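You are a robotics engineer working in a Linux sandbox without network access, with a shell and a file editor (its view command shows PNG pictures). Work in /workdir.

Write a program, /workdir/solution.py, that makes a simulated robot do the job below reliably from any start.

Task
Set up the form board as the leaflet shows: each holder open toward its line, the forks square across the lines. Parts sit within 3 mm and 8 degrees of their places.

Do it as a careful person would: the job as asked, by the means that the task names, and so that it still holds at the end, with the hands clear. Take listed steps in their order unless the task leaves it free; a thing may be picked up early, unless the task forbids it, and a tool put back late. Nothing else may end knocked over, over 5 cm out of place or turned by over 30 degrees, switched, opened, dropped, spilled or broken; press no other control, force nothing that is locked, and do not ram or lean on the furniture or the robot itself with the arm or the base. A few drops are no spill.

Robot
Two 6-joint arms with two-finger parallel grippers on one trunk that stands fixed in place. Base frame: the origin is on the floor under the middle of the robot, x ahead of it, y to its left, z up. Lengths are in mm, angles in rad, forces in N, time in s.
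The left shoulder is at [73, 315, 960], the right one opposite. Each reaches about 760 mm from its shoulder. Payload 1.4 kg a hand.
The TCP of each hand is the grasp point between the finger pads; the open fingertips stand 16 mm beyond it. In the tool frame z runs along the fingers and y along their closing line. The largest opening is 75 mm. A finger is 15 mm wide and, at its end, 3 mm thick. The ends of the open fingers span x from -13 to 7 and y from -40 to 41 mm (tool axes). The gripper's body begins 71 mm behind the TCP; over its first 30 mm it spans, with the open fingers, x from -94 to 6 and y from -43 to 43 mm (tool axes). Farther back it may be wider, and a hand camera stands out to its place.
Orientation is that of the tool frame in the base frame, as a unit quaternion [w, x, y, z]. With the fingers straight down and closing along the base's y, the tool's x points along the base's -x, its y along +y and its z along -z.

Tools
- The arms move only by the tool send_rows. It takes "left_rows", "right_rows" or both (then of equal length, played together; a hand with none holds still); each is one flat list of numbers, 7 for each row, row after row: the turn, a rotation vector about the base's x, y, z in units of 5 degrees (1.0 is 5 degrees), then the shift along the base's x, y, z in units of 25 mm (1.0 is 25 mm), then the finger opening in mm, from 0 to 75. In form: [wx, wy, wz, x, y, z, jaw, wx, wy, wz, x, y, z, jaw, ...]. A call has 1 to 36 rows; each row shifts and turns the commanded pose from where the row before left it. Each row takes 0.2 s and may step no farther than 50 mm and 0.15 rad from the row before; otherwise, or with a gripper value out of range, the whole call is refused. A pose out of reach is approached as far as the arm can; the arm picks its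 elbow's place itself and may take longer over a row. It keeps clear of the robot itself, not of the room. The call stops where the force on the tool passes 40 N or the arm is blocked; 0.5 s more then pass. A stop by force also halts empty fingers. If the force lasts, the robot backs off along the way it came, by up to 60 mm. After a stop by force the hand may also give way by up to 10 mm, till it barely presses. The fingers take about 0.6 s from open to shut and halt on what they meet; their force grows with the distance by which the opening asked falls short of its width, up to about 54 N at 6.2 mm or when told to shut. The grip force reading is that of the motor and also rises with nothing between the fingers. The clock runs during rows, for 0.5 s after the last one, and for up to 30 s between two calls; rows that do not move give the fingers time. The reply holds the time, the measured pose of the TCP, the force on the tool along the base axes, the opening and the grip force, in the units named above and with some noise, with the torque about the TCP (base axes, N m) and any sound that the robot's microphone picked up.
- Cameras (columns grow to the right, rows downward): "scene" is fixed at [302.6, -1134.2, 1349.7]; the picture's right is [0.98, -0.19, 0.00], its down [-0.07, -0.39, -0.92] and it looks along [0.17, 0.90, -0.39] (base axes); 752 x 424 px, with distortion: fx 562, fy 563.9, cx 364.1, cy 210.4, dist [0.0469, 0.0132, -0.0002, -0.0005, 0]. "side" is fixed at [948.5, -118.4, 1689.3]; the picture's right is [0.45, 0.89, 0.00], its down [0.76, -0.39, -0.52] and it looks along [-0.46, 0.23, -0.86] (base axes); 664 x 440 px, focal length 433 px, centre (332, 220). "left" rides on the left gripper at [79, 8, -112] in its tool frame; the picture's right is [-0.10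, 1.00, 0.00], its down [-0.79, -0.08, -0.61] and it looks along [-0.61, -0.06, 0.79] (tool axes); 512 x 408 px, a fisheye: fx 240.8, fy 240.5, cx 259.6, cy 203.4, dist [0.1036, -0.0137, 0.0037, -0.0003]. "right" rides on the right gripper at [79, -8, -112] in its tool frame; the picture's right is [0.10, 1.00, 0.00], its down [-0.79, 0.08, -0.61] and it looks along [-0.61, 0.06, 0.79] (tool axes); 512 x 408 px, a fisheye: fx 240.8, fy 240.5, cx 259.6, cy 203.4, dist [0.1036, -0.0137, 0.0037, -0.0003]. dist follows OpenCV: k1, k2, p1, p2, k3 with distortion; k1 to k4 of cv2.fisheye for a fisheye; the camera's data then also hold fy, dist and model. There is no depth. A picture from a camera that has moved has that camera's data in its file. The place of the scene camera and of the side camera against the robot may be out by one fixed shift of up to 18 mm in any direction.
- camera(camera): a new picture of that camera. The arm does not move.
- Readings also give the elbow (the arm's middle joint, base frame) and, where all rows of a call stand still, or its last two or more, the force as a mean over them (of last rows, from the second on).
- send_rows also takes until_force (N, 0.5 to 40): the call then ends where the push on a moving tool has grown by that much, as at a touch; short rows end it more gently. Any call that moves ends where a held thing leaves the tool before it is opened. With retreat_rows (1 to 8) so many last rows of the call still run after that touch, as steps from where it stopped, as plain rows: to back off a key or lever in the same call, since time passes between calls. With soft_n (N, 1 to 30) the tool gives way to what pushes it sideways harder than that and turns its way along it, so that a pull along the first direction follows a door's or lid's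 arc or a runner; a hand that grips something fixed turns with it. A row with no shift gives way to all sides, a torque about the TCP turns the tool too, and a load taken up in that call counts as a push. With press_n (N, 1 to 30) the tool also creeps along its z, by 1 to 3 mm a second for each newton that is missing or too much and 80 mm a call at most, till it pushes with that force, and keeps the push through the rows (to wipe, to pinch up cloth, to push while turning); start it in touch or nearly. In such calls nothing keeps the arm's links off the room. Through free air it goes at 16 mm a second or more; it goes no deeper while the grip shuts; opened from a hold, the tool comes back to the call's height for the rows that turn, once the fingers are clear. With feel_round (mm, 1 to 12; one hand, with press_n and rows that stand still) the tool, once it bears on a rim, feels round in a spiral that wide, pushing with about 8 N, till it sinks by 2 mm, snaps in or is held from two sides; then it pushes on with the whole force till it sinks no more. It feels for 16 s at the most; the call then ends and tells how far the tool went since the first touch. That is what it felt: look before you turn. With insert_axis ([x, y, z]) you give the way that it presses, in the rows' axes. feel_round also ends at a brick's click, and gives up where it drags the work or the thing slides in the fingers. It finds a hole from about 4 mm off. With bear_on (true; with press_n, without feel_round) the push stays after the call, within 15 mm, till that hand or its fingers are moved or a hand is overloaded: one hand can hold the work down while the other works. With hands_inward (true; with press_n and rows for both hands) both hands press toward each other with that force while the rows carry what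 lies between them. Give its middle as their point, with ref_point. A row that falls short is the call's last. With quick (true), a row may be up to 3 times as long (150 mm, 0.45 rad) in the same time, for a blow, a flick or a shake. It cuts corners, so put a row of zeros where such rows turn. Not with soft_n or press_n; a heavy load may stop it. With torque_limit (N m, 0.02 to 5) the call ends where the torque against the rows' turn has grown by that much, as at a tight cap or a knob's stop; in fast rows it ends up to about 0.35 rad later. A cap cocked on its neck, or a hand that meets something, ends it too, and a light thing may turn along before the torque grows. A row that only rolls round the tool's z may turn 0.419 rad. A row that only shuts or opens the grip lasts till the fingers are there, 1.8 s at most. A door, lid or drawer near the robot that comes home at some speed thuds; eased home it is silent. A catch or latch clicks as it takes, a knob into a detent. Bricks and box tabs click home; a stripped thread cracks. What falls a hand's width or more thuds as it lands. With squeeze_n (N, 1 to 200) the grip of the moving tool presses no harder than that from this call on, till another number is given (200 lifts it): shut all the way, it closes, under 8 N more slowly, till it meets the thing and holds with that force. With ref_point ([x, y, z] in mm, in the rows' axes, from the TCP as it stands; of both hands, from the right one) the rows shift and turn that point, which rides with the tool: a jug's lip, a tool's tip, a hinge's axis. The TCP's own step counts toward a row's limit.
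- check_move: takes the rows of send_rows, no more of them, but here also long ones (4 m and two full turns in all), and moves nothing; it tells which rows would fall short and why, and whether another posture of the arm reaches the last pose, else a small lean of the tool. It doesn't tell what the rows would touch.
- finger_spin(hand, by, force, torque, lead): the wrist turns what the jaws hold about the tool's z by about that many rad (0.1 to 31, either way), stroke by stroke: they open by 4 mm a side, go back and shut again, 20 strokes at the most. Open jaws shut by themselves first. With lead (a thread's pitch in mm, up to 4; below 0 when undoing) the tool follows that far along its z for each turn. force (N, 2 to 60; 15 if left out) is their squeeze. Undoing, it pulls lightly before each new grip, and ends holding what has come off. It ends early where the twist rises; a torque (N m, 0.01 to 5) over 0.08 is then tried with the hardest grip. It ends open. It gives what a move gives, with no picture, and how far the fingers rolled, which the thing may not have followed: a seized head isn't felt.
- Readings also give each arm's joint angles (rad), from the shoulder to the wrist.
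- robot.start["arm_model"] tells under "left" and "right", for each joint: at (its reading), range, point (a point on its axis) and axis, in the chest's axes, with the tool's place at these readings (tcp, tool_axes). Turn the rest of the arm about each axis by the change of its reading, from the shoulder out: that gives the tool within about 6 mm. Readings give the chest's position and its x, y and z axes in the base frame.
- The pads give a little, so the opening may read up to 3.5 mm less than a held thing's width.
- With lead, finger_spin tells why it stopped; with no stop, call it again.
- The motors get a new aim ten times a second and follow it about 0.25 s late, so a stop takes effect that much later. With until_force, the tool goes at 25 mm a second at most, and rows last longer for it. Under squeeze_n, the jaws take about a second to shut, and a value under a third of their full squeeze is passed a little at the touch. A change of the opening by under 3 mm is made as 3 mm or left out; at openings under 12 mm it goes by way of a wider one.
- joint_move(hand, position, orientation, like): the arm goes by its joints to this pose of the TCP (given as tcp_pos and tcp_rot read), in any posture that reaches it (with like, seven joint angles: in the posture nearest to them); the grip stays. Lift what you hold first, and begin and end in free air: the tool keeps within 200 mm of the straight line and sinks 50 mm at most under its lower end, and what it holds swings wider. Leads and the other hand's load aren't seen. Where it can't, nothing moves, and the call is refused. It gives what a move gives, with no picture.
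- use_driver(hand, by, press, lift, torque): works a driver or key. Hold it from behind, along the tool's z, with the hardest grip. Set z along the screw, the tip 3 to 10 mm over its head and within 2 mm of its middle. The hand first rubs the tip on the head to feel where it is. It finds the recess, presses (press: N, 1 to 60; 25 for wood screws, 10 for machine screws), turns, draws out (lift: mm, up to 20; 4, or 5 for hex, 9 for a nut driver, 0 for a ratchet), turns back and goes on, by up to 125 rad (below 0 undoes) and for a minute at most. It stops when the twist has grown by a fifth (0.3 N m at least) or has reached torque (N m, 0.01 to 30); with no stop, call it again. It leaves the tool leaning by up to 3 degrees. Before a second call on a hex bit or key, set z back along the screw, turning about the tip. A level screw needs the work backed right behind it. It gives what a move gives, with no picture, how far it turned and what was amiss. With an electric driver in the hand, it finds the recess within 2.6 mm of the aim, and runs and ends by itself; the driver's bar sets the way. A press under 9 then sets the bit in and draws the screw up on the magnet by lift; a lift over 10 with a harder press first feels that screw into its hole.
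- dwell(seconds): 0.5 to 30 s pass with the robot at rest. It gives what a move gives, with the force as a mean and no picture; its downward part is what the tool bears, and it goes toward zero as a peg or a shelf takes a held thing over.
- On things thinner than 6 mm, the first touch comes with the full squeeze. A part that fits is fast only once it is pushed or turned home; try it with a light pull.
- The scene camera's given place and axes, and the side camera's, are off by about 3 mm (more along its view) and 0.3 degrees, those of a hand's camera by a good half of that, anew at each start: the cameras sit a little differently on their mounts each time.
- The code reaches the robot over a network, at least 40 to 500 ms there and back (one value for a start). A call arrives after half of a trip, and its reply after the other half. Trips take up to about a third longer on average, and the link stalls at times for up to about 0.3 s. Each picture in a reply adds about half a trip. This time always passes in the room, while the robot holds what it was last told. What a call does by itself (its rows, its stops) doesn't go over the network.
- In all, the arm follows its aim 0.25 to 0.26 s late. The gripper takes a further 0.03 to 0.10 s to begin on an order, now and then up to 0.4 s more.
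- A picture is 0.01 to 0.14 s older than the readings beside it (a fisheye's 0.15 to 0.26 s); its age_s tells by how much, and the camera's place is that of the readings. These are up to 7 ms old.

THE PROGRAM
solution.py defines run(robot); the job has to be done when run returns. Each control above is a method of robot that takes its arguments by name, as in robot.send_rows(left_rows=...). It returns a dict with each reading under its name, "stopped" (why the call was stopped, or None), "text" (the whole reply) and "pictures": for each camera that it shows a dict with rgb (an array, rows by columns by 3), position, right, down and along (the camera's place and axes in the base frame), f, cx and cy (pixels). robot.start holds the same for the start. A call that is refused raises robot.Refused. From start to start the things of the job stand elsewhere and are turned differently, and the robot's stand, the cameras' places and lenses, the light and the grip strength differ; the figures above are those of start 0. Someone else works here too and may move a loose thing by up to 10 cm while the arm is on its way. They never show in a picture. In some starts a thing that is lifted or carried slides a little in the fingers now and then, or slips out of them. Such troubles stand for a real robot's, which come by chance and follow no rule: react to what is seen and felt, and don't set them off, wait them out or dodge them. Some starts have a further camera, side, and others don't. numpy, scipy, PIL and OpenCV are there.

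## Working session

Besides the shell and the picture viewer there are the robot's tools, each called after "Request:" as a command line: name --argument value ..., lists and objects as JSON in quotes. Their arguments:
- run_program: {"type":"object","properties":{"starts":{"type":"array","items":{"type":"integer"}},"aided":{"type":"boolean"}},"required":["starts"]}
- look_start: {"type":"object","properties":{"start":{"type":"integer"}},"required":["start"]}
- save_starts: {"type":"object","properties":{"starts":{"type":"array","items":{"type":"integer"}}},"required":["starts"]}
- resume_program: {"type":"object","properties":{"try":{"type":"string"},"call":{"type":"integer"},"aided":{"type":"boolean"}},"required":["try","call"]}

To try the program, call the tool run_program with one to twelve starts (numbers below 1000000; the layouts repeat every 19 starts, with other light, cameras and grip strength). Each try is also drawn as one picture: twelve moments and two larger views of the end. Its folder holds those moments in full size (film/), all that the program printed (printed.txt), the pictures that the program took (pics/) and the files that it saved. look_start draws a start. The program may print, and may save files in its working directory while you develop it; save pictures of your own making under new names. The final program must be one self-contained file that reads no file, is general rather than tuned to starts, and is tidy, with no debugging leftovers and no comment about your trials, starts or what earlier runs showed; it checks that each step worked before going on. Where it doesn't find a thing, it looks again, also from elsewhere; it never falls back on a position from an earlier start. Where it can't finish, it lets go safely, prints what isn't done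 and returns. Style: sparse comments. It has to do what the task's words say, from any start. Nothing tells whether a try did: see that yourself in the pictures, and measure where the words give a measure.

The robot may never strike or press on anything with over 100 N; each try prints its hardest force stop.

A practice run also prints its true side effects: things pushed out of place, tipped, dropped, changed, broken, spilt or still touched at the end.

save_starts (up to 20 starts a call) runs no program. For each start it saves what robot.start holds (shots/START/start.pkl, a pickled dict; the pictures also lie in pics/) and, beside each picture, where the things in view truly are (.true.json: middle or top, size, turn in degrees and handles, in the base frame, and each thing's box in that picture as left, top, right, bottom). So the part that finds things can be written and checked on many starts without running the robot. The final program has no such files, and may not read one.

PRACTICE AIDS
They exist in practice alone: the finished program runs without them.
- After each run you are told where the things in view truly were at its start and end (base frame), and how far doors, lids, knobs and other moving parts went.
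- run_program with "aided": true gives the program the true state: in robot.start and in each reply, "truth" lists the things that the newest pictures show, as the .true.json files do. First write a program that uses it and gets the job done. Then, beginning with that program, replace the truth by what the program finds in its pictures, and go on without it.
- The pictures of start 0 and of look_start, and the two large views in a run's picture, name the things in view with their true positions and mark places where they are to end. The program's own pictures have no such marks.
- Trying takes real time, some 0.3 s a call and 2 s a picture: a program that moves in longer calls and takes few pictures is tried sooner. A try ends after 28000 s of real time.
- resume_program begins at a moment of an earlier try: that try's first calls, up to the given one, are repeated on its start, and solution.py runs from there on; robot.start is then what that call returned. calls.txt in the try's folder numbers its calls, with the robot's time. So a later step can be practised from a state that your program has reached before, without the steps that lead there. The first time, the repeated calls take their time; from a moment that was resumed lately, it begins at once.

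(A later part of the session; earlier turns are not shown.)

```bash
cd /workdir && cat src/50_finding.py src/60_workplace.py
```

```text
# ---------------------------------------------------------------- what the pixels speak for

# hue, its leeway, and the least saturation
HUES = {"red": (1, 9, 0.44), "orange": (23, 8, 0.44), "yellow": (51, 10, 0.44), "green": (126, 13, 0.33), "blue": (230, 16, 0.44)}


def ramp(x, a, b):
    return np.clip((x - a) / (b - a), 0, 1)


def disc(r):
    return cv2.getStructuringElement(cv2.MORPH_ELLIPSE, (2 * r + 1, 2 * r + 1))


def shrunk(mask, r):
    return cv2.erode(mask.astype(np.uint8), disc(r)) > 0


class Evidence:
    """Per pixel, from -100 to 100, how much it speaks for each colour being there instead of the bare station."""

    def __init__(self, view, solids, balls):
        lens, eye = view.lens, view.T[:3, 3].astype(np.float32)
        rays = (lens.grid[::2, ::2] @ view.T[:3, :3].T).astype(np.float32)
        hits = np.array([s.hit(eye, rays) for s in solids])
        far = np.minimum(hits.min(0), FAR)
        tag = np.where(far < FAR, np.array([s.tag for s in solids])[hits.argmin(0)], "")
        for ball in balls - eye:
            covered = (rays @ ball > np.sqrt(max(ball @ ball - 65 ** 2, 1))) & (far > norm(ball))
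            far[covered], tag[covered] = norm(ball), "arm"
        P = eye + rays * far[..., None]
        slack = int(np.clip(1.5 + 1.5 * np.sqrt(np.trace(view.doubt(carry(view.T, 250 * UP))[3:, 3:])), 2, 6))
        inside = lens.inside(np.stack(np.meshgrid(*map(np.arange, lens.size)), -1))
        free = inside & (view.hand == FAR)
        bench = lens.full((tag == "bench") & (P[..., 2] > TABLE - 1) & (np.abs(P[..., :2] - (120, 0)) < (320, 675)).all(-1))
        top = ((tag == "board") | (tag == "rack")) & (P[..., 2] > -0.1)
        ink = sample(INK, (P[..., :2] + INK_ORIGIN)[..., ::-1]) < slack * far / lens.focal[0]
        self.bench, top = shrunk(bench & free, slack), shrunk(lens.full(top) & free, slack)
        self.plain, self.printed = top & ~lens.full(ink), top & lens.full(ink)
        self.open = lens.full(np.isin(tag, ("bench", "board", "rack", ""))) & free
        self.front = np.where(inside, np.minimum(lens.full(far), view.hand), 0).astype(np.uint16)

        whites = view.arm.whites or [np.full(3, view.white)]
        hue, saturation, value = cv2.split(cv2.cvtColor(view.rgb / np.median(whites, 0).astype(np.float32), cv2.COLOR_RGB2HSV))
        lit = ramp(value, 0.03, 0.09)
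        member = {c: ramp(saturation, s, s + 0.16) * ramp(np.abs((hue - h + 180) % 360 - 180), w + 6, w) for c, (h, w, s) in HUES.items()}
        maps = {c: lit * (2 * m - 1) for c, m in member.items()}
        maps["mat"] = ramp(saturation, 0.14, 0.24) * ramp(np.abs(hue - 162), 28, 18) * lit
        neutral = np.maximum(ramp(saturation, 0.25, 0.13), ramp(saturation * value, 0.05, 0.025))
        shade, wide_shade = (1 - value / (cv2.morphologyEx(value, cv2.MORPH_CLOSE, np.ones((n, n))) + 0.01) for n in (17, 49))

        def against_ground(could_be, on_top, on_ink=0.0):
            sure = np.where(self.bench, 1, np.where(self.plain, on_top, on_ink * top))
            return could_be * (1 + sure) - 1

        maps["white"] = against_ground(neutral * np.maximum(ramp(value, 0.14, 0.3), ~self.bench), 0)
        maps["white or shadow"] = against_ground(neutral * ramp(value, 0.14, 0.3), 0.9 * ramp(wide_shade, 0.07, 0.2) - 0.2)
        maps["black"] = against_ground(neutral * ramp(value, 0.38, 0.24), 1, 0.6)
        maps["steel"] = against_ground(np.maximum(neutral * (0.7 + 0.3 * ramp(value, 0.1, 0.2)), 0.6 * ramp(value, 0.25, 0.15)),
                                       1.7 * ramp(shade, 0.08, 0.26) - 0.7)
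        maps["bore"] = 2 * ramp(shade, 0.15, 0.45) * ramp(value, 0.6, 0.4) - 1
        self.maps = {c: (100 * m).astype(np.int8) for c, m in maps.items()}

    def hints(self, colour):
        return self.maps["white or shadow" if colour == "white" else colour]

    def cover(self, view, model, T):
        """Leaves out what a held part hides."""
        hidden = np.zeros(self.front.shape, np.uint8)
        cv2.fillConvexPoly(hidden, cv2.convexHull(view.project(carry(T, model.hull)).astype(np.int32)), 1)
        hidden = ~shrunk(hidden == 0, 6)
        self.front[hidden], self.open[hidden] = 0, False


class Patch:
    """A straightened cut-out of a picture round a point, on which poses of one part are scored."""

    def __init__(self, view, centre, radius, colour, things):
        self.view, self.colour, self.model = view, colour, MODELS[colour]
        self.eye, evidence = view.T[:3, 3], view.evidence
        to = centre - self.eye
        self.frame = pose(align(view.T[:3, 2], unit(to)) @ view.T[:3, :3], self.eye)
        self.focal = min(1.1 * view.lens.focal[0], 1.3 * norm(to))
        self.half = int(self.focal * radius / norm(to)) + 2
        xy = np.moveaxis(np.mgrid[-self.half:self.half + 1, -self.half:self.half + 1][::-1], 0, -1) / self.focal
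        local = unit(np.dstack([xy, np.ones(xy.shape[:2])]))
        rays = local @ self.frame[:3, :3].T
        uv = view.lens.project(rays @ view.T[:3, :3]).astype(np.float32)

        def cut(image, how=cv2.INTER_LINEAR):
            return cv2.remap(image.astype(np.float32), uv, None, how)

        front, taken = cut(evidence.front, cv2.INTER_NEAREST), np.zeros(xy.shape[:2], bool)
        for model, T in things:
            near = norm(np.cross(rays, carry(T, model.middle) - self.eye)) < model.radius
            if near.any():
                there = depth(model.solids, carry(inv(T), self.eye), rays[near] @ T[:3, :3])
                front[near] = np.minimum(front[near], there)
                taken[near] |= np.isfinite(there) & (model is self.model or colour in ("white", "black"))
        front[[0, -1]] = front[:, [0, -1]] = 0
        self.front = (cv2.erode(front, np.ones((2, 2))) * local[..., 2] + 2.5).astype(np.float32).ravel()
        taken = ~shrunk(~taken, 2)
        maps = np.array([cut(evidence.maps[c]) / 100 for c in (colour, "steel", "bore")])
        maps = np.where(taken, np.minimum(maps, 0), maps)
        beside_colour = ramp(cv2.dilate(maps[0], disc(2)), 0, 0.6)
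        if colour in HUES:
            # the steel mirrors the part's colour
            maps[1] = np.maximum(maps[1], beside_colour * (1.1 - 0.5 * maps[0]) - 1)

        self.image = view.rgb
        image = np.log(cut(self.image) + 40)
        if colour == "white":
            image, own = 1.6 * image - 1.3 * cv2.GaussianBlur(image, (0, 0), 2.5), 1 - cut(evidence.printed)
        else:
            own = cut(evidence.bench | evidence.plain) * (0.5 if colour in HUES else 1)
            own = np.maximum(own, beside_colour)
        gx, gy = (cv2.Sobel(image, cv2.CV_32F, *d) / 8 for d in ((1, 0), (0, 1)))
        field = np.dstack([(gy * gy - gx * gx).mean(2), -2 * (gx * gy).mean(2)])
        size = np.sqrt(norm(field)) + 1e-6
        weight = ramp(size, 0.006, 0.04) * (size / cv2.dilate(size, np.ones((3, 3)))) ** 1.5
        field *= (weight * (0.3 + 0.7 * own) * ~taken / size ** 2)[..., None]
        self.maps = [np.ravel([cv2.GaussianBlur(m, (0, 0), s) for m in maps]) for s in (0.5, 1.3)]
        self.fields = [(cv2.GaussianBlur(field, (0, 0), s) * gain).reshape(-1, 2) for s, gain in ((0.7, 1.2), (1.8, 1.7))]
        self.worth = min((240 / norm(to)) ** 2, 1.3)

    def measure(self, T, coarse=0):
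        """Per pose: the evidence inside the outline, that of the edges, and how much of the part is in sight."""
        t, side = self.model.templates, 2 * self.half + 1
        M = (inv(self.frame) @ T).astype(np.float32)
        R, p = np.swapaxes(M[:, :3, :3], 1, 2), M[:, None, :3, 3]
        k = (-(R @ (M[:, :3, :3] @ self.model.middle + M[:, :3, 3])[..., None])[..., 0] @ SIGHTS.T).argmax(1)

        def place(P):
            X = P @ R + p
            xy = X[..., :2] / np.maximum(X[..., 2:], 1)
            at = np.clip(xy * np.float32(self.focal) + np.float32(self.half + 0.5), 0, side - 1).astype(np.int32)
            index = at[..., 1] * side + at[..., 0]
            return xy, index, X[..., 2] < self.front[index]

        _, index, seen = place(t.spots[k])
        area = t.areas[k] * seen
        inside = (area * self.maps[coarse][index + t.tags[k] * side * side]).sum(1)
        xy, index, seen = place(t.points[k])
        along = t.along[k] @ R
        dx, dy = (along[..., i] - along[..., 2] * xy[..., i] for i in (0, 1))
        length, field = np.hypot(dx, dy) + 1e-9, self.fields[coarse][index]
        match = np.maximum((field[..., 0] * (dx * dx - dy * dy) + field[..., 1] * 2 * dx * dy) / length, 0)
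        edges = ((match - 0.2 * length) * seen * t.weights[k]).sum(1)
        return inside * self.model.boost[0], edges * self.model.boost[1], area.sum(1) / t.areas[k].sum(1)


def match(patches, T, coarse=0):
    total = sum(p.worth * (inside + 0.6 * edges) for p in patches for inside, edges, _ in [p.measure(T, coarse)])
    return total / sum(p.worth for p in patches)


# ---------------------------------------------------------------- fitting a part's pose

def support_gap(model, T, solids):
    """How far the part is above what could bear it; below zero it is sunk in."""
    P = carry(T, model.few_points)
    gap = distance(solids, P)
    sunk = (gap < 0) & (P[..., 2] > -17) & (model.few_points[:, 2] < -0.5)
    if sunk.any():
        gap[sunk] = np.maximum(gap[sunk], 6 - HOLES.query(P[sunk][:, :2], distance_upper_bound=20)[0])
    return gap.min(-1)


def moved_about(T, centre, step):
    """Poses turned about a point of theirs and shifted, both in the outer frame's axes."""
    R, at = rot(step[..., :3]) @ T[..., :3, :3], carry(T, centre) + step[..., 3:]
    return pose(R, at - R @ centre)


def climb(score, T, centre, spread, random, counts, coarse_rounds, brood=14):
    """Improves the best poses by shrinking random steps; score takes poses and whether the search is still coarse."""
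    value = score(T, 1)
    for k, count in enumerate(counts):
        T = T[np.argsort(-value)[:count]]
        steps = random.normal(size=(len(T), brood + 2 * k, 6)) * spread * 0.75 ** k
        steps *= random.random(steps.shape) < 0.6
        steps[:, 0] = 0
        tried = moved_about(T[:, None], centre, steps)
        values = score(tried.reshape(-1, 4, 4), int(k < coarse_rounds)).reshape(len(T), -1)
        T, value = tried[np.arange(len(T)), values.argmax(1)], values.max(1)
    order = np.argsort(-value)
    return T[order], value[order]


def distinct(model, T, count):
    kept = [0]
    for k in range(1, len(T)):
        if len(kept) < count and model.apart(T[kept], T[k])[1].min() > 0.45:
            kept.append(k)
    return kept


def edge_pulls(patch, T, reach):
    """Least-squares rows that pull the part's edges onto the picture's, for a step as in moved_about."""
    view, model = patch.view, patch.model
    edge = model.outline(carry(inv(T), patch.eye))
    X = carry(inv(patch.frame) @ T, edge.points)
    at = np.clip(X[:, :2] / X[:, 2:] * patch.focal + patch.half + 0.5, 0, 2 * patch.half).astype(int)
    seen = X[:, 2] < patch.front[at @ (1, 2 * patch.half + 1)] - 1
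    W, along = carry(T, edge.points[seen]), edge.along[seen] @ T[:3, :3].T
    uv = view.project(W)
    tangent = view.project(W + along) - uv
    n = unit(tangent)[:, ::-1] * (1, -1)
    steps = np.arange(-reach - 1, reach + 1.1, 0.5)
    profile = sample(patch.image, uv[:, None] + steps[:, None] * n[:, None])
    slope = norm(profile[:, 2:] - profile[:, :-2])
    offset, height, _ = peak(slope * np.exp(-0.3 * (steps[1:-1] / reach) ** 2), steps[1:-1])
    good = height > 4
    weight = (ramp(height, 2, 14) * np.sqrt(np.minimum(norm(tangent) / 4, 1)) * (0.6 + 0.4 * edge.rim[seen]))[good]
    W, uv, n, offset = W[good], uv[good], n[good], offset[good]
    slopes = np.stack([((view.project(W + 0.01 * d) - uv) * n).sum(1) / 0.01 for d in np.eye(3)], 1)
    rows = np.c_[np.cross(W - carry(T, model.centre), slopes), slopes, offset]
    return rows * (weight / 0.6 / (1 + (offset / (0.5 * reach)) ** 2))[:, None]


def polish(patches, T, prior, pulls=None):
    """Fits the edges to below a pixel. prior is the covariance of T; pulls gives further rows for a pose."""
    model, start, root = patches[0].model, T, np.linalg.inv(np.linalg.cholesky(prior))
    for reach in (2.5, 2, 2, 1.5, 1.5):
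        gone = np.r_[rotvec(T[:3, :3] @ start[:3, :3].T), carry(T, model.centre) - carry(start, model.centre)]
        rows = [np.c_[root, -root @ gone]] + ([pulls(T)] if pulls else [])
        for patch in patches:
            reduced = np.linalg.qr(np.vstack([edge_pulls(patch, T, reach), np.zeros((7, 7))]), mode="r")[:6]
            centre = carry(T, model.centre)
            sight = np.r_[0, 0, 0, unit(centre - patch.eye)] * 0.012 * norm(centre - patch.eye)
            noise = np.diag([1e-4] * 3 + [0.02] * 3) + np.outer(sight, sight)
            if patch is not patches[-1]:
                noise += patch.view.doubt(centre) + patches[-1].view.doubt(centre)
            rows.append(np.linalg.solve(np.linalg.cholesky(np.eye(6) + reduced[:, :6] @ noise @ reduced[:, :6].T), reduced))
        A = np.vstack(rows)
        covariance = np.linalg.inv(A[:, :6].T @ A[:, :6])
        T = moved_about(T, model.centre, covariance @ A[:, :6].T @ A[:, 6])
    return T, covariance


def hole_of(model, T):
    """The pose in which the part would sit if its pins are in holes now, else None."""
    tips = carry(T, model.pins - PIN_LENGTH * UP)
    gap, k = HOLES.query(tips[:, :2])
    if gap.max() > 5 or tips[:, 2].max() > -5 or T[2, 2] < 0.95 or len(set(k)) < len(k):
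        return None
    holes = HOLE_MARKS[k] * (1, 1, 0)
    way = holes[1] - holes[0] if len(k) > 1 else T[:3, 0]
    return pose(rot(UP * np.arctan2(way[1], way[0])), holes.mean(0))


def resting_pulls(model, solids):
    """Rows for polish that keep a part on what bears it, or in its holes."""
    def pulls(T):
        seat, lever = hole_of(model, T), T[:3, 3] - carry(T, model.centre)
        rows, lean = [], np.cross(T[:3, 2], UP)
        if seat is not None:
            rows += [np.r_[np.cross(lever, d), d, d @ (seat - T)[:3, 3]] / s for d, s in zip(np.eye(3), (0.5, 0.5, 3))]
        else:
            gap = support_gap(model, T, solids)
            rows.append(np.r_[0, 0, 0, UP, -gap] / (0.7 + 0.25 * gap ** 2))
        if seat is not None or T[2, 2] > np.cos(0.14):
            spread = 0.008 if seat is not None else 0.006 + 2 * lean @ lean
            rows += [np.r_[d, 0, 0, 0, d @ lean] / spread for d in np.eye(3)[:2]]
        return np.array(rows)
    return pulls


def seeds_near(model, centre, random, count=1500):
    R = Rotation.random(count, random_state=random).as_matrix()
    R[::5] = rot(UP * random.uniform(0, 2 * PI, (len(R[::5]), 1)))
    scatter = 7 if model in (POST, NEST) else 4
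    seeds = [pose(R, centre + random.normal(size=(count, 3)) * scatter - R @ model.centre)]
    if len(model.pins) == 1:
        yaws = rot(UP * np.arange(0, PI, 0.15 if model.symmetry else 9)[:, None])
        seeds += [pose(yaws, (*HOLES.data[k], 0)) for k in HOLES.query_ball_point(centre[:2], 25)]
    return np.concatenate(seeds + [T[None] for _, T in PLACES if norm(T[:2, 3] - centre[:2]) < 25])


def blobs(view, colour):
    """Rays through the middles of the patches of a colour, and how far the station lies behind them."""
    hints = view.evidence.hints(colour)
    mask = cv2.morphologyEx(((hints > 25) & view.evidence.open).astype(np.uint8), cv2.MORPH_CLOSE, disc(1))
    count, labels, _, middles = cv2.connectedComponentsWithStats(cv2.morphologyEx(mask, cv2.MORPH_OPEN, disc(1)))
    pixels = np.bincount(labels[hints > 62], minlength=count)
    rays, eye = view.rays(middles[1:]), view.T[:3, 3]
    reach = eye[2] / np.maximum(-rays[:, 2], 1e-3)
    area = pixels[1:] * (reach / view.lens.focal[0]) ** 2
    keep = (reach < 520) & (area > (50 if colour == "black" else 110)) & (area < 9000)
    return rays[keep], reach[keep]

# ---------------------------------------------------------------- getting about and looking

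class Unfinished(Exception):
    pass


class Workplace:
    """The arms and what is known of the bench."""

    def __init__(self, robot):
        self.robot = robot
        self.arms = [Arm(robot, "right"), Arm(robot, "left")]
        self.arms[0].partner, self.arms[1].partner = self.arms[::-1]
        self.parts, self.views, self.failed_poses, self.leaflet, self.hold = [], [], [], None, None
        self.solids, self.station, self.grounds = [], None, {}
        self.random, self.numbers = np.random.default_rng(1), itertools.count()

    def set_station(self):
        arm = self.arms[0]
        self.solids = [BENCH] + STATION + [SHOULDER_PLATE.moved(arm.root(arm.x) @ shift(-arm.root_in_base))]
        self.solids += [] if self.leaflet is None else [LEAFLET.moved(self.leaflet)]
        self.station = Ground([([s], np.eye(4)) for s in self.solids])
        self.grounds = {}

    def things(self, without=None):
        return [(p.model, p.T) for p in self.parts if p is not without and p.T is not None]

    def ground(self, without=None):
        things = self.things(without)
        key = b"".join(T.tobytes() for _, T in things)
        if key not in self.grounds:
            self.grounds = dict(list(self.grounds.items())[-1:])
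            self.grounds[key] = Ground([(m.solids, T) for m, T in things], self.station)
        return self.grounds[key]

    def room(self, arm, q, ground, jaw, load=None, other=None):
        """The least room that the arm has in postures q, with a load given as points in the tool's frame."""
        tool, links = arm.links(q)
        near = finger_points(jaw) if load is None else np.vstack([finger_points(jaw), load])
        room = np.minimum(ground.room(carry(tool, near)).min(-1), ground.room(carry(tool, BODY_POINTS)).min(-1) - 4)
        room = np.minimum(room, ground.link_room(links[..., 5:, :]).min(-1))
        bulk = arm.bulk(q)
        if self.leaflet is None:
            room = np.minimum(room, LEAFLET_ZONE.distance(bulk).min(-1) - 45)
        there = arm.partner.bulk(arm.partner.q if other is None else other)
        return np.minimum(room, norm(bulk[..., None, :] - there).min((-1, -2)) - 105)

    def parked(self, arm):
        return inverse(arm.side, pose(rot(UP * 0.9 * arm.side) @ rot((0, -0.25, 0)) @ FINGERS_DOWN, (200, 260 * arm.side, 40)))

    def postures(self, arm, count, heights=(95, 230)):
        """Random postures with the hand over the bench, fingers roughly down."""
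        u = self.random.uniform
        n = 6 * count
        yaw, reach = u(-1.5, 1.5, n), np.sqrt(u(140 ** 2, 560 ** 2, n))
        R = rot(UP * yaw[:, None]) @ rot(np.c_[u(-0.5, 0.5, n), u(-0.8, 0.35, n), np.zeros(n)])
        R = R @ rot(UP * u(-1.8, 1.8, (n, 1))) @ FINGERS_DOWN
        p = arm.root(arm.x)[:3, 3] * (1, 1, 0) + np.c_[reach * np.cos(yaw), reach * np.sin(yaw), u(*heights, n)]
        q = arm.solve(pose(R, p), rough=True)
        return q[(joint_room(q) > 0.12) & (p[:, 0] > (-150 if self.hold else -260))][:count]

    def load(self, arm):
        if self.hold and self.hold.arm is arm:
            return carry(self.hold.H, self.hold.part.model.few_points)

    def route(self, arm, goal, jaw):
        """Postures that lead to the goal through free air, or None."""
        if not np.isfinite(goal).all():
            return None
        ground, load, jaw = self.ground(), self.load(arm), max(jaw, arm.width)
        ends = np.array([arm.q, goal])
        tools, need = arm.links(ends)[0], self.room(arm, ends, ground, jaw, load) - 1

        def free(q):
            from_ends = norm(arm.links(q)[0][:, None, :3, 3] - tools[:, :3, 3])
            return self.room(arm, q, ground, jaw, load) >= np.minimum((need + 0.1 * from_ends).min(1), 14)

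        @functools.cache
        def passable(a, b):
            q = np.linspace(nodes[a], nodes[b], int(np.abs(nodes[b] - nodes[a]).max() / 0.025) + 2)
            return free(q[::6]).all() and free(q).all()

        nodes = ends
        if passable(0, 1):
            return [goal]
        lifted = arm.solve(shift(UP * np.array([30, 70, 120])[:, None, None]) @ tools, rough=True)
        near = ends + self.random.normal(size=(60, 2, 6)) * (0.2, 0.3, 0.3, 0.3, 0.3, 0.3)
        via = np.vstack([*lifted, *near, self.postures(arm, 150, (110, 300))])
        via = via[joint_room(via) > 0.03]
        nodes = np.vstack([ends, via[free(via)]])
        length = 0.25 + norm((nodes[:, None] - nodes) * (1, 1, 1, 0.6, 0.5, 0.3)) ** 1.2
        for _ in range(500):
            onward, path = dijkstra(length, indices=1, return_predecessors=True)[1], [0]
            while onward[path[-1]] >= 0:
                path.append(onward[path[-1]])
            blocked = next((leg for leg in zip(path, path[1:]) if not passable(*leg)), None)
            if blocked is None:
                return list(nodes[path[1:]]) or None
            length[blocked] = length[blocked[::-1]] = np.inf

    def go(self, arm, goal, jaw):
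        """Moves an arm to a posture, the other arm out of the way first."""
        self.park(arm.partner)
        stops = self.route(arm, goal, jaw)
        if stops is not None:
            arm.travel(stops, jaw=jaw)
        return np.abs(arm.q - goal).max() < 0.08

    def park(self, arm):
        if np.abs(arm.q - self.parked(arm)).max() > 0.1:
            stops = self.route(arm, self.parked(arm), arm.jaw)
            if stops is None:
                raise Unfinished(f"the {arm.name} arm has no free way back")
            arm.travel(stops)

    def picture(self, arm, reply=None):
        view = arm.look(self.things(), self.hold and (self.hold.part.model, self.hold.H), reply)
        view.balls, view.number = arm.partner.bulk(arm.partner.q), next(self.numbers)
        self.log_view(view)  #dev
        if view.sure and not self.hold:
            self.views = self.views[-44:] + [view]
        return view

    def look(self, arm):
        return self.picture(arm)

    def find_board(self):
        """Finds the board in a start picture, or else from postures high over the bench."""
        tries = [(arm, None) for arm in self.arms]
        tries += [(arm, (r, yaw)) for arm in self.arms for r in (300, 380) for yaw in (0.8, 0.4, 1.1)]
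        for arm, where in tries:
            if where:
                other = arm.partner
                other.travel([self.parked(other)])
                R = rot(-UP * arm.side * where[1])
                arm.travel([inverse(arm.side, pose(R @ rot((0, -0.2, 0)) @ FINGERS_DOWN, R @ (where[0], 0, 20)))])
            if self.picture(arm, None if where else self.robot.start).placed:
                arm.partner.adopt(arm)
                return self.set_station()
        raise Unfinished("the board was not found")

    def sight(self, arm, cameras, P, ground):
        """How well each camera pose shows each point, from 0 to 1."""
        X = carry(inv(cameras), P)
        uv, reach = arm.lens.project(X), norm(X)
        at = np.clip(uv.astype(int), 0, arm.lens.size - 1)
        rays = unit(cameras[:, None, :3, 3] - P)
        seen = arm.lens.inside(uv, 25) & arm.open_view[at[..., 1], at[..., 0]] & ground.in_sight(P, rays)
        return seen * np.minimum((270 / reach) ** 2, 1) * np.clip(rays[..., 2] * 2.2 - 0.45, 0, 1)

    def viewpoints(self, arm, count=500, heights=(95, 230)):
        q = self.postures(arm, count, heights)
        q = q[self.room(arm, q, self.ground(), 75, other=self.parked(arm.partner)) > 19]
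        return q, arm.links(q)[0] @ arm.mount(arm.x)

    def go_and_look(self, arm, q, worth):
        """Looks from the best posture that can be reached."""
        detour = (np.abs(q - arm.q) * (1, 1, 1, 0.7, 0.7, 0.5)).max(1)
        for k in np.argsort(-worth / (1 + 0.25 * detour))[:6]:
            if worth[k] > 0 and self.go(arm, q[k], 75):
                return self.look(arm)

    def survey(self, P, need, least=3.0, most=12, until=lambda: False):
        """Takes pictures till the points have been seen as well as needed, as far as they can be."""
        need, eyes = need * np.ones(len(P)), []
        for arm in sorted(self.arms, key=lambda a: -np.abs(a.q - self.parked(a)).max()):
            mine = arm.side * (P[:, 1] - (self.arms[0].root(self.arms[0].x)[1, 3] + 300)) > -60
            for _ in range(most):
                q, cameras = self.viewpoints(arm)
                if len(arm.fixes) < 2:
                    worth = self.sight(arm, cameras, HOLE_MARKS + (0, 0, 5), self.ground()).sum(1) * least
                else:
                    worth = np.minimum(self.sight(arm, cameras, P[mine], self.ground()), np.minimum(need[mine], 0.7)).sum(1)
                if not len(q) or worth.max() < least or until():
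                    break
                novelty = np.min([ramp(norm(cameras[:, :3, 3] - eye), -50, 130) for eye in eyes] + [np.ones(len(q))], axis=0)
                view = self.go_and_look(arm, q, worth * novelty)
                if view and view.sure:
                    eyes.append(view.T[:3, 3])
                    need = np.maximum(need - np.minimum(self.sight(arm, view.T[None], P, self.ground())[0], 0.7), 0)

    def bench_points(self, step=28):
        P = np.stack(np.meshgrid(np.arange(-195, 320, step), np.arange(-620, 621, step), [0.0]), -1).reshape(-1, 3)
        P[:, 2] = self.station.top(P) + 12
        reach = np.min([norm((P - a.root(a.x)[:3, 3])[:, :2]) for a in self.arms], axis=0)
        return P[(P[:, 2] < 14) & (P[:, 2] > TABLE) & (reach < 740)]
```

```bash
cd /workdir && cat src/70_planning.py
```

```text
# ---------------------------------------------------------------- grasps and moves

Grasps = collections.namedtuple("Grasps", "tools widths costs")
Hold = collections.namedtuple("Hold", "arm part H")
Step = collections.namedtuple("Step", "cost part arm grasp pick opening target")
PAD_MIDDLE = np.array([1.0, 0, 6])
PAD = np.array([(x, 0, z) for z in np.arange(-11, 15.0, 2) for x in np.arange(5.5, -3 - 0.71 * (15.5 - z), -2)])
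ACROSS = {"y": np.eye(3), "x": rot(UP * PI / 2), "z": rot((PI / 2, 0, 0))}
# the line on which the fingers close, the width there, where the pads' middle may be, a cost, the least area borne,
# and how far short of that place the pads stay
Grip = collections.namedtuple("Grip", "across width pad_places cost bearing short", defaults=[0, 40, 0])
GRIPS = {"holder": [Grip("y", 35.6, ((-9, 0, 9), [0], (12, 16))), Grip("x", 45.6, ([0], (-9, 0, 9), (7, 12)), 0.7),
                    Grip("z", 23.3, ((0, 8, 15), (-13, 13), [12]), 1.2), Grip("z", 29.3, ([-20], (-11, 11), [15]), 1.5)],
         "nest": [Grip("y", 24, ([0], [0], (12, 17, 22)))],
         "post": [Grip("y", 13, ([0], [0], (16, 24, 32, 40)), short=2)],
         "fork": [Grip("y", 13.6, ((-5, 0, 5), [0], (7, 10, 12))), Grip("x", 26.4, ([0], (-4, 0, 4), (4, 8)), 1.5),
                  Grip("x", 22, ([0], (-3, 0, 3), (26, 34, 42)), 2, 25), Grip("x", 29, ([0], [0], [56]), 5, 0)]}
# per kind: which way of the part points down when it lies still, and about how many more moves it then needs
RESTS = {"holder": [((0, 0, -1), 1), ((0, 0.67, -0.74), 1), ((0, -0.67, -0.74), 1), ((-1, 0, 0), 2), ((0, 1, 0), 2), ((0, -1, 0), 2)],
         "nest": [((1, 0, 0), 2)], "post": [((1, 0, 0), 2)], "fork": [((0, 1, 0.05), 3), ((1, 0, -0.1), 2)]}


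@functools.cache
def grasps_of(model):
    """Tool poses in the part's frame at which both pads bear on it."""
    found = []
    for across, width, points, extra, bearing, short in GRIPS[model.kind]:
        flips = (0, PI) if model.symmetry == 1 else (0,)
        for p, flip, pitch in itertools.product(itertools.product(*points), flips, np.arange(48) * PI / 24):
            G = pose(ACROSS[across] @ rot(UP * flip) @ rot((0, pitch, 0)) @ FINGERS_DOWN, p) @ shift(-PAD_MIDDLE - short * UP)
            x, y, z = carry(inv(G), model.points).T
            behind_finger = (np.abs(y) > width / 2 + 1) & (z < 17.5) & (x < 8.5) & (x > -5 - np.minimum(15.5 - z, 60))
            if z.min() < -56 or (behind_finger.any() and model is not POST):
                continue
            pads = [carry(G, PAD + (0, s * (width / 2 - 0.8), 0)) for s in (1, -1)]
            borne = min((distance(model.solids, P) < 0) @ np.where(PAD[:, 2] > 0, 4, 1.5) for P in pads)
            if borne >= bearing:
                found.append((G, width, extra + 50 / max(borne, 25) + 2 * behind_finger.any()))
    return Grasps(*map(np.array, zip(*found)))


@functools.cache
def rests_of(model):
    facets = ConvexHull(model.hull).equations
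    best = [facets[(facets[:, :3] @ unit(down)).argmax()] for down, _ in RESTS[model.kind]]
    return [(pose(align(f[:3], -UP), -f[3] * UP), moves) for f, (_, moves) in zip(best, RESTS[model.kind])]


def spins(model, T):
    """The poses that are the same as T for this part."""
    if model.symmetry == 0 and abs(T[2, 2]) < 0.99:
        T = T @ turn(UP * np.arctan2(T[2, 1], T[2, 0]))
    return T @ turn(UP * np.linspace(0, 2 * PI, model.symmetry or 24, endpoint=False)[:, None])


def way_up(tool):
    """The steepest direction in which the open fingers can leave a part."""
    return unit(UP - tool[..., 2:3, 1] * tool[..., :3, 1])


def span(model, tools):
    """How far apart the fingers must be to pass the part."""
    return 2 * np.abs(carry(inv(tools), model.hull)[..., 1]).max(-1)


def free_slide(P, heading, ground):
    """How far a part with points P can slide that way on level ground, up to 110 mm."""
    lengths = np.arange(3, 116, 3.0)
    slid = P + lengths[:, None, None] * heading
    free = (ground.top(slid) - slid[..., 2]).max(1) < 3
    free &= np.abs(ground.top(slid.mean(1)) - ground.top(P.mean(0))) < 2
    return 3.0 * (np.logical_and.accumulate(free).sum() - 1)


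def pressing_spot(P, heading):
    """Where on its top to press a part so that it slides that way, and the friction at which it would tip instead."""
    top, foot = (P[np.abs(P[:, 2] - z) < 1.2] for z in (P[:, 2].max(), P[:, 2].min()))
    rims = [ConvexHull(np.vstack([Q[:, :2] + d for d in 0.1 * np.eye(3, 2)])).equations for Q in (top, foot)]
    depths = -(top[:, :2] @ rims[0][:, :2].T + rims[0][:, 2]).max(1)
    spots = top[depths >= min(depths.max(), 8)]
    ahead = rims[1][rims[1][:, :2] @ heading[:2] > 0]
    lever = (-(spots[:, :2] @ ahead[:, :2].T + ahead[:, 2] + 3) / (ahead[:, :2] @ heading[:2])).min(1)
    best = (lever - np.abs((spots - foot.mean(0)) @ np.cross(UP, heading))).argmax()
    return spots[best], lever[best] / np.ptp(P[:, 2])


class Planner(Lookout):
    def strain(self, arm, tools, spans, ground, picking, lenient=False):
        """How awkward each tool pose is (inf if it can't be used), and the opening to use there."""
        cost, opening = np.full(len(tools), np.inf), np.zeros(len(tools))
        least = 1.5 if lenient or (self.hold and not picking) else 3
        k = np.flatnonzero((tools[:, 2, 2] < -0.3) & (np.abs(tools[:, 2, 1]) < 0.8))
        for bad_arm, bad in self.failed_poses:
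            if bad_arm is arm:
                k = k[norm(untwist(inv(bad) @ tools[k]) * np.repeat([1 / 0.2, 1 / 12], 3)) > 1] if len(k) else k
        if len(k):
            q = arm.solve(shift(way_up(tools[k]) * np.array([0, 35, 75])[:, None, None]) @ tools[k], rough=True)
            slack = joint_room(q)
            ok = slack[:2].min(0) > 0.015 * least
            k, q, slack = k[ok], q[0, ok], slack[:, ok]
        if not len(k):
            return cost, opening
        T = tools[k]
        links = arm.links(q)[1][:, 5:]
        room = np.minimum(ground.room(carry(T, BODY_POINTS)).min(1) - 3, ground.link_room(links).min(1))
        base = (0.7 * ramp(slack[:2].min(0), 0.3, 0.045) + 0.5 * (slack[2] < 0.03) + 0.04 * np.maximum(12 - room, 0) ** 2
                + 0.6 * angle(T[:, :3, 2], -UP) ** 2 + 1.5 * T[:, 2, 1] ** 2)
        k, T, base = k[room >= least], T[room >= least], base[room >= least]

        def finger_room(jaw):
            aside = np.sign(FINGERS[:, 1:2]) * (jaw[:, None, None] / 2 * T[:, None, :3, 1])
            return ground.room(carry(T, FINGERS) + aside + 3 * UP).min(1, initial=99)

        shut = finger_room(spans[k])
        for gap, extra in ((22, 0), (11, 0.8)) if picking else ((12, 0), (7, 0.5)):
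            jaw = np.minimum(spans[k] + gap, 75)
            room = np.minimum(shut, finger_room(jaw))
            value = np.where(room >= least, base + extra + 0.07 * np.maximum(8 - room, 0) ** 2, np.inf)
            opening[k] = np.where(value < cost[k], jaw, opening[k])
            cost[k] = np.minimum(value, cost[k])
        return cost, opening

    def options(self, arm, model, T, grasps, ground, picking, askew=0):
        """For each grasp on the part at T: its cost, the tool's pose and the opening. Askew, the fingers straighten the part."""
        tools = spins(model, T)[:, None] @ grasps
        if askew:
            ways = np.c_[np.cos(np.arange(12) * PI / 6), np.zeros(12), np.sin(np.arange(12) * PI / 6)]
            skews = shift(PAD_MIDDLE) @ turn(askew * ways) @ shift(-PAD_MIDDLE)
            tools = (tools @ skews[:, None, None]).reshape(-1, len(grasps), 4, 4)
        spans = np.broadcast_to(span(model, grasps) * (1 + 0.7 * askew), tools.shape[:2])
        cost, opening = (x.reshape(spans.shape) for x in self.strain(arm, tools.reshape(-1, 4, 4), spans.ravel(), ground, picking))
        best = cost.argmin(0), np.arange(len(grasps))
        return cost[best], tools[best], opening[best]

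    def is_free(self, model, T, ground, gap=3):
        P = carry(T, model.few_points)
        return ground.room(P + (np.maximum(P[:, 2:], self.station.top(P)[:, None] + gap + 1) - P[:, 2:]) * UP).min() >= gap

    def waysides(self, part, ground, count):
        """Poses in which the part could wait, each with a cost and about how many more moves it then needs."""
        model, found = part.model, []
        if len(model.pins) == 1:
            holes = SPARE_HOLES + [p[:2] for p in NEST_PLACES + POST_PLACES + FORK_PLACES] + HOLDER_HOLES
            seats = [place_pose((*h, yaw)) for h in holes for yaw in range(0, 180, 30 if model.symmetry else 180)]
        else:
            seats = [place_pose((x, y, yaw + more)) for x, y, yaw in HOLDER_PLACES.values() for more in (0, 180)]
        found = [(T, 0.0 if norm(T[:2, 3] - SPARE_HOLES).min() < 1 else 0.4, 1) for T in seats if self.is_free(model, T, ground, 6)]
        wanted, rests = len(found) + count, rests_of(model)
        for _ in range(30 * count):
            rest, moves = rests[self.random.integers(len(rests))]
            T = turn(UP * self.random.uniform(0, 2 * PI)) @ rest
            at = self.random.uniform((-170, -470, 0), (90, 470, 0))
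            at[2] = self.station.top(at)
            T = shift(at - carry(T, model.centre) * (1, 1, 0)) @ T
            P = carry(T, model.few_points)
            feet = P[P[:, 2] < at[2] + 3]
            level = np.abs(self.station.top(at + 1.3 * (P - at)) - at[2]).max() < 0.5 and TABLE - 1 < at[2] < (-10 if model is NEST else 1)
            if level and HOLES.query(feet[:, :2])[0].min() > 11 and self.is_free(model, T, ground, 12):
                found.append((T, 1.5 if T[2, 2] > 0.99 else 0.8, moves))
            if len(found) == wanted:
                break
        return found

    def picks(self, part, ground, hold=None):
        """Per arm: the grasps that can be had now, with their costs, tool poses and openings."""
        if hold:
            return {hold.arm: (inv(hold.H)[None], np.zeros(1), [None], [None])}
        grasps, found = grasps_of(part.model), {}
        for askew in (0, 0.2, 0.35, 0.5):
            for arm in self.arms:
                cost, tools, openings = self.options(arm, part.model, part.T, grasps.tools, ground, True, askew)
                k = np.flatnonzero(np.isfinite(cost))
                if len(k):
                    found[arm] = grasps.tools[k], (cost + grasps.costs)[k] + 10 * askew, tools[k], openings[k]
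            if sum(len(x[1]) for x in found.values()) > 2 * (askew > 0):
                break
        return found

    def best_step(self, part, picks, target, ground):
        steps = [Step(np.inf, part, *[None] * 5)]
        for arm, (grasps, costs, tools, openings) in picks.items():
            total = costs + self.options(arm, part.model, target, grasps, ground, False)[0]
            k = total.argmin()
            steps.append(Step(total[k], part, arm, grasps[k], tools[k], openings[k], target))
        return min(steps, key=lambda s: s.cost)

    def some(self, costs, count):
        """Indices of a few cheap entries, not all alike."""
        order = np.argsort(costs + self.random.uniform(0, 2.5, len(costs)))[:count]
        return order[np.isfinite(costs[order])]

    def relay(self, part, goal, picks, ground, count):
        """The best first step by way of a wayside."""
        model, grasps, lasts = part.model, grasps_of(part.model), {}
        few = 60 if model.symmetry else 14
        picks = {arm: tuple(np.asarray(x)[k] for x in pick) for arm, pick in picks.items() for k in [self.some(pick[1], few)]}
        for arm in self.arms:
            costs = self.options(arm, model, goal, grasps.tools, ground, False)[0] + grasps.costs
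            k = self.some(costs, 2 * few)
            if len(k):
                lasts[arm] = grasps.tools[k], costs[k]
        best = Step(np.inf, part, *[None] * 5)
        for T, extra, moves in self.waysides(part, ground, count) if lasts else []:
            if part.T is not None and np.all(np.less(model.apart(T, part.T), (15, 0.3))):
                continue
            step = self.best_step(part, picks, T, ground)
            if step.cost + extra + 3 < best.cost:
                rest = min((costs + self.options(arm, model, T, tools, ground, True)[0]).min() for arm, (tools, costs) in lasts.items())
                far = min(norm((T[:3, 3] - arm.root(arm.x)[:3, 3])[:2]) for arm in lasts)
                total = step.cost + extra + 3 + min(rest, 8 + 6 * moves + abs(far - 380) / 60)
                best = min(best, step._replace(cost=total), key=lambda s: s.cost)
        return best

    def plan(self, parts, goal, hold=None):
        """The next step towards having one of the parts at the goal, or None."""
        steps, picks = [], {}
        for part in parts:
            ground = self.ground(part)
            if self.is_free(part.model, goal, ground, 1.5):
                picks[part] = self.picks(part, ground, hold)
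                steps.append(self.best_step(part, picks[part], goal, ground))
        easiest = sorted((p for p in picks if picks[p]), key=lambda p: min(x[1].min() for x in picks[p].values()) + 2 * p.failures)
        for part, count, good in [(p, 50, 5) for p in easiest[:1]] + [(p, 250, 17) for p in easiest[:2]]:
            if min(s.cost for s in steps) > good + 2 * part.relays:
                step = self.relay(part, goal, picks[part], self.ground(part), count)
                steps.append(step._replace(cost=step.cost + 2 * part.relays))
        return min((s for s in steps if np.isfinite(s.cost)), key=lambda s: s.cost + 2 * s.part.failures, default=None)

    def graspable(self, model, T, skews):
        """Whether a part at T could be gripped if no other part were near."""
        return any(np.isfinite(self.options(arm, model, T, grasps_of(model).tools, self.station, True, askew)[0]).any()
                   for askew in skews for arm in self.arms)

    def plan_drag(self, part):
        """An arm and the tool poses with which a fingertip on a far part's top draws it nearer, or None."""
        model, ground, P = part.model, self.ground(part), carry(part.T, part.model.points)
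        arm = min(self.arms, key=lambda a: norm((part.centre - a.root(a.x)[:3, 3])[:2]))
        root, slides = arm.root(arm.x)[:3, 3], []
        for heading in rot(UP * rad(np.arange(-90, 90, 4.0))[:, None]) @ unit((root - part.centre) * (1, 1, 0)):
            way = heading * min(free_slide(P, heading, ground), heading @ (root - part.centre))
            before, after = (max(norm((part.centre + d - root)[:2]), 520) for d in (0, way))
            if after < before - 2:
                spot, steadiness = pressing_spot(P, heading)
                slides.append((min(before - after, 30) * np.clip(steadiness, 0.3, 1) ** 3, spot, way))
        tilt, roll = np.mgrid[0:1.2:0.08, -1.8:1.9:0.15].reshape(2, -1, 1)
        R = rot(tilt * (0, -1, 0)) @ rot(UP * roll) @ FINGERS_DOWN
        leanings = pose(R, np.zeros(3)) @ shift(-FINGERS[(R[:, 2] @ FINGERS.T).argmin(1)])
        for _, spot, way in sorted(slides, key=lambda s: -s[0]):
            spots = np.linspace(spot, spot + way, int(norm(way) / 14) + 2)
            tools = pose(rot(UP * np.arctan2(*(spots - root)[:, 1::-1].T)[:, None]), spots)[:, None] @ leanings
            costs = self.strain(arm, (shift(-4 * UP) @ tools).reshape(-1, 4, 4), np.zeros(tools.size // 16), ground, False, True)[0]
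            costs = costs.reshape(len(spots), -1).max(0) + 6 * np.abs(R[:, 2, 0])
            if np.isfinite(costs).any():
                return arm, tools[:, costs.argmin()]
```

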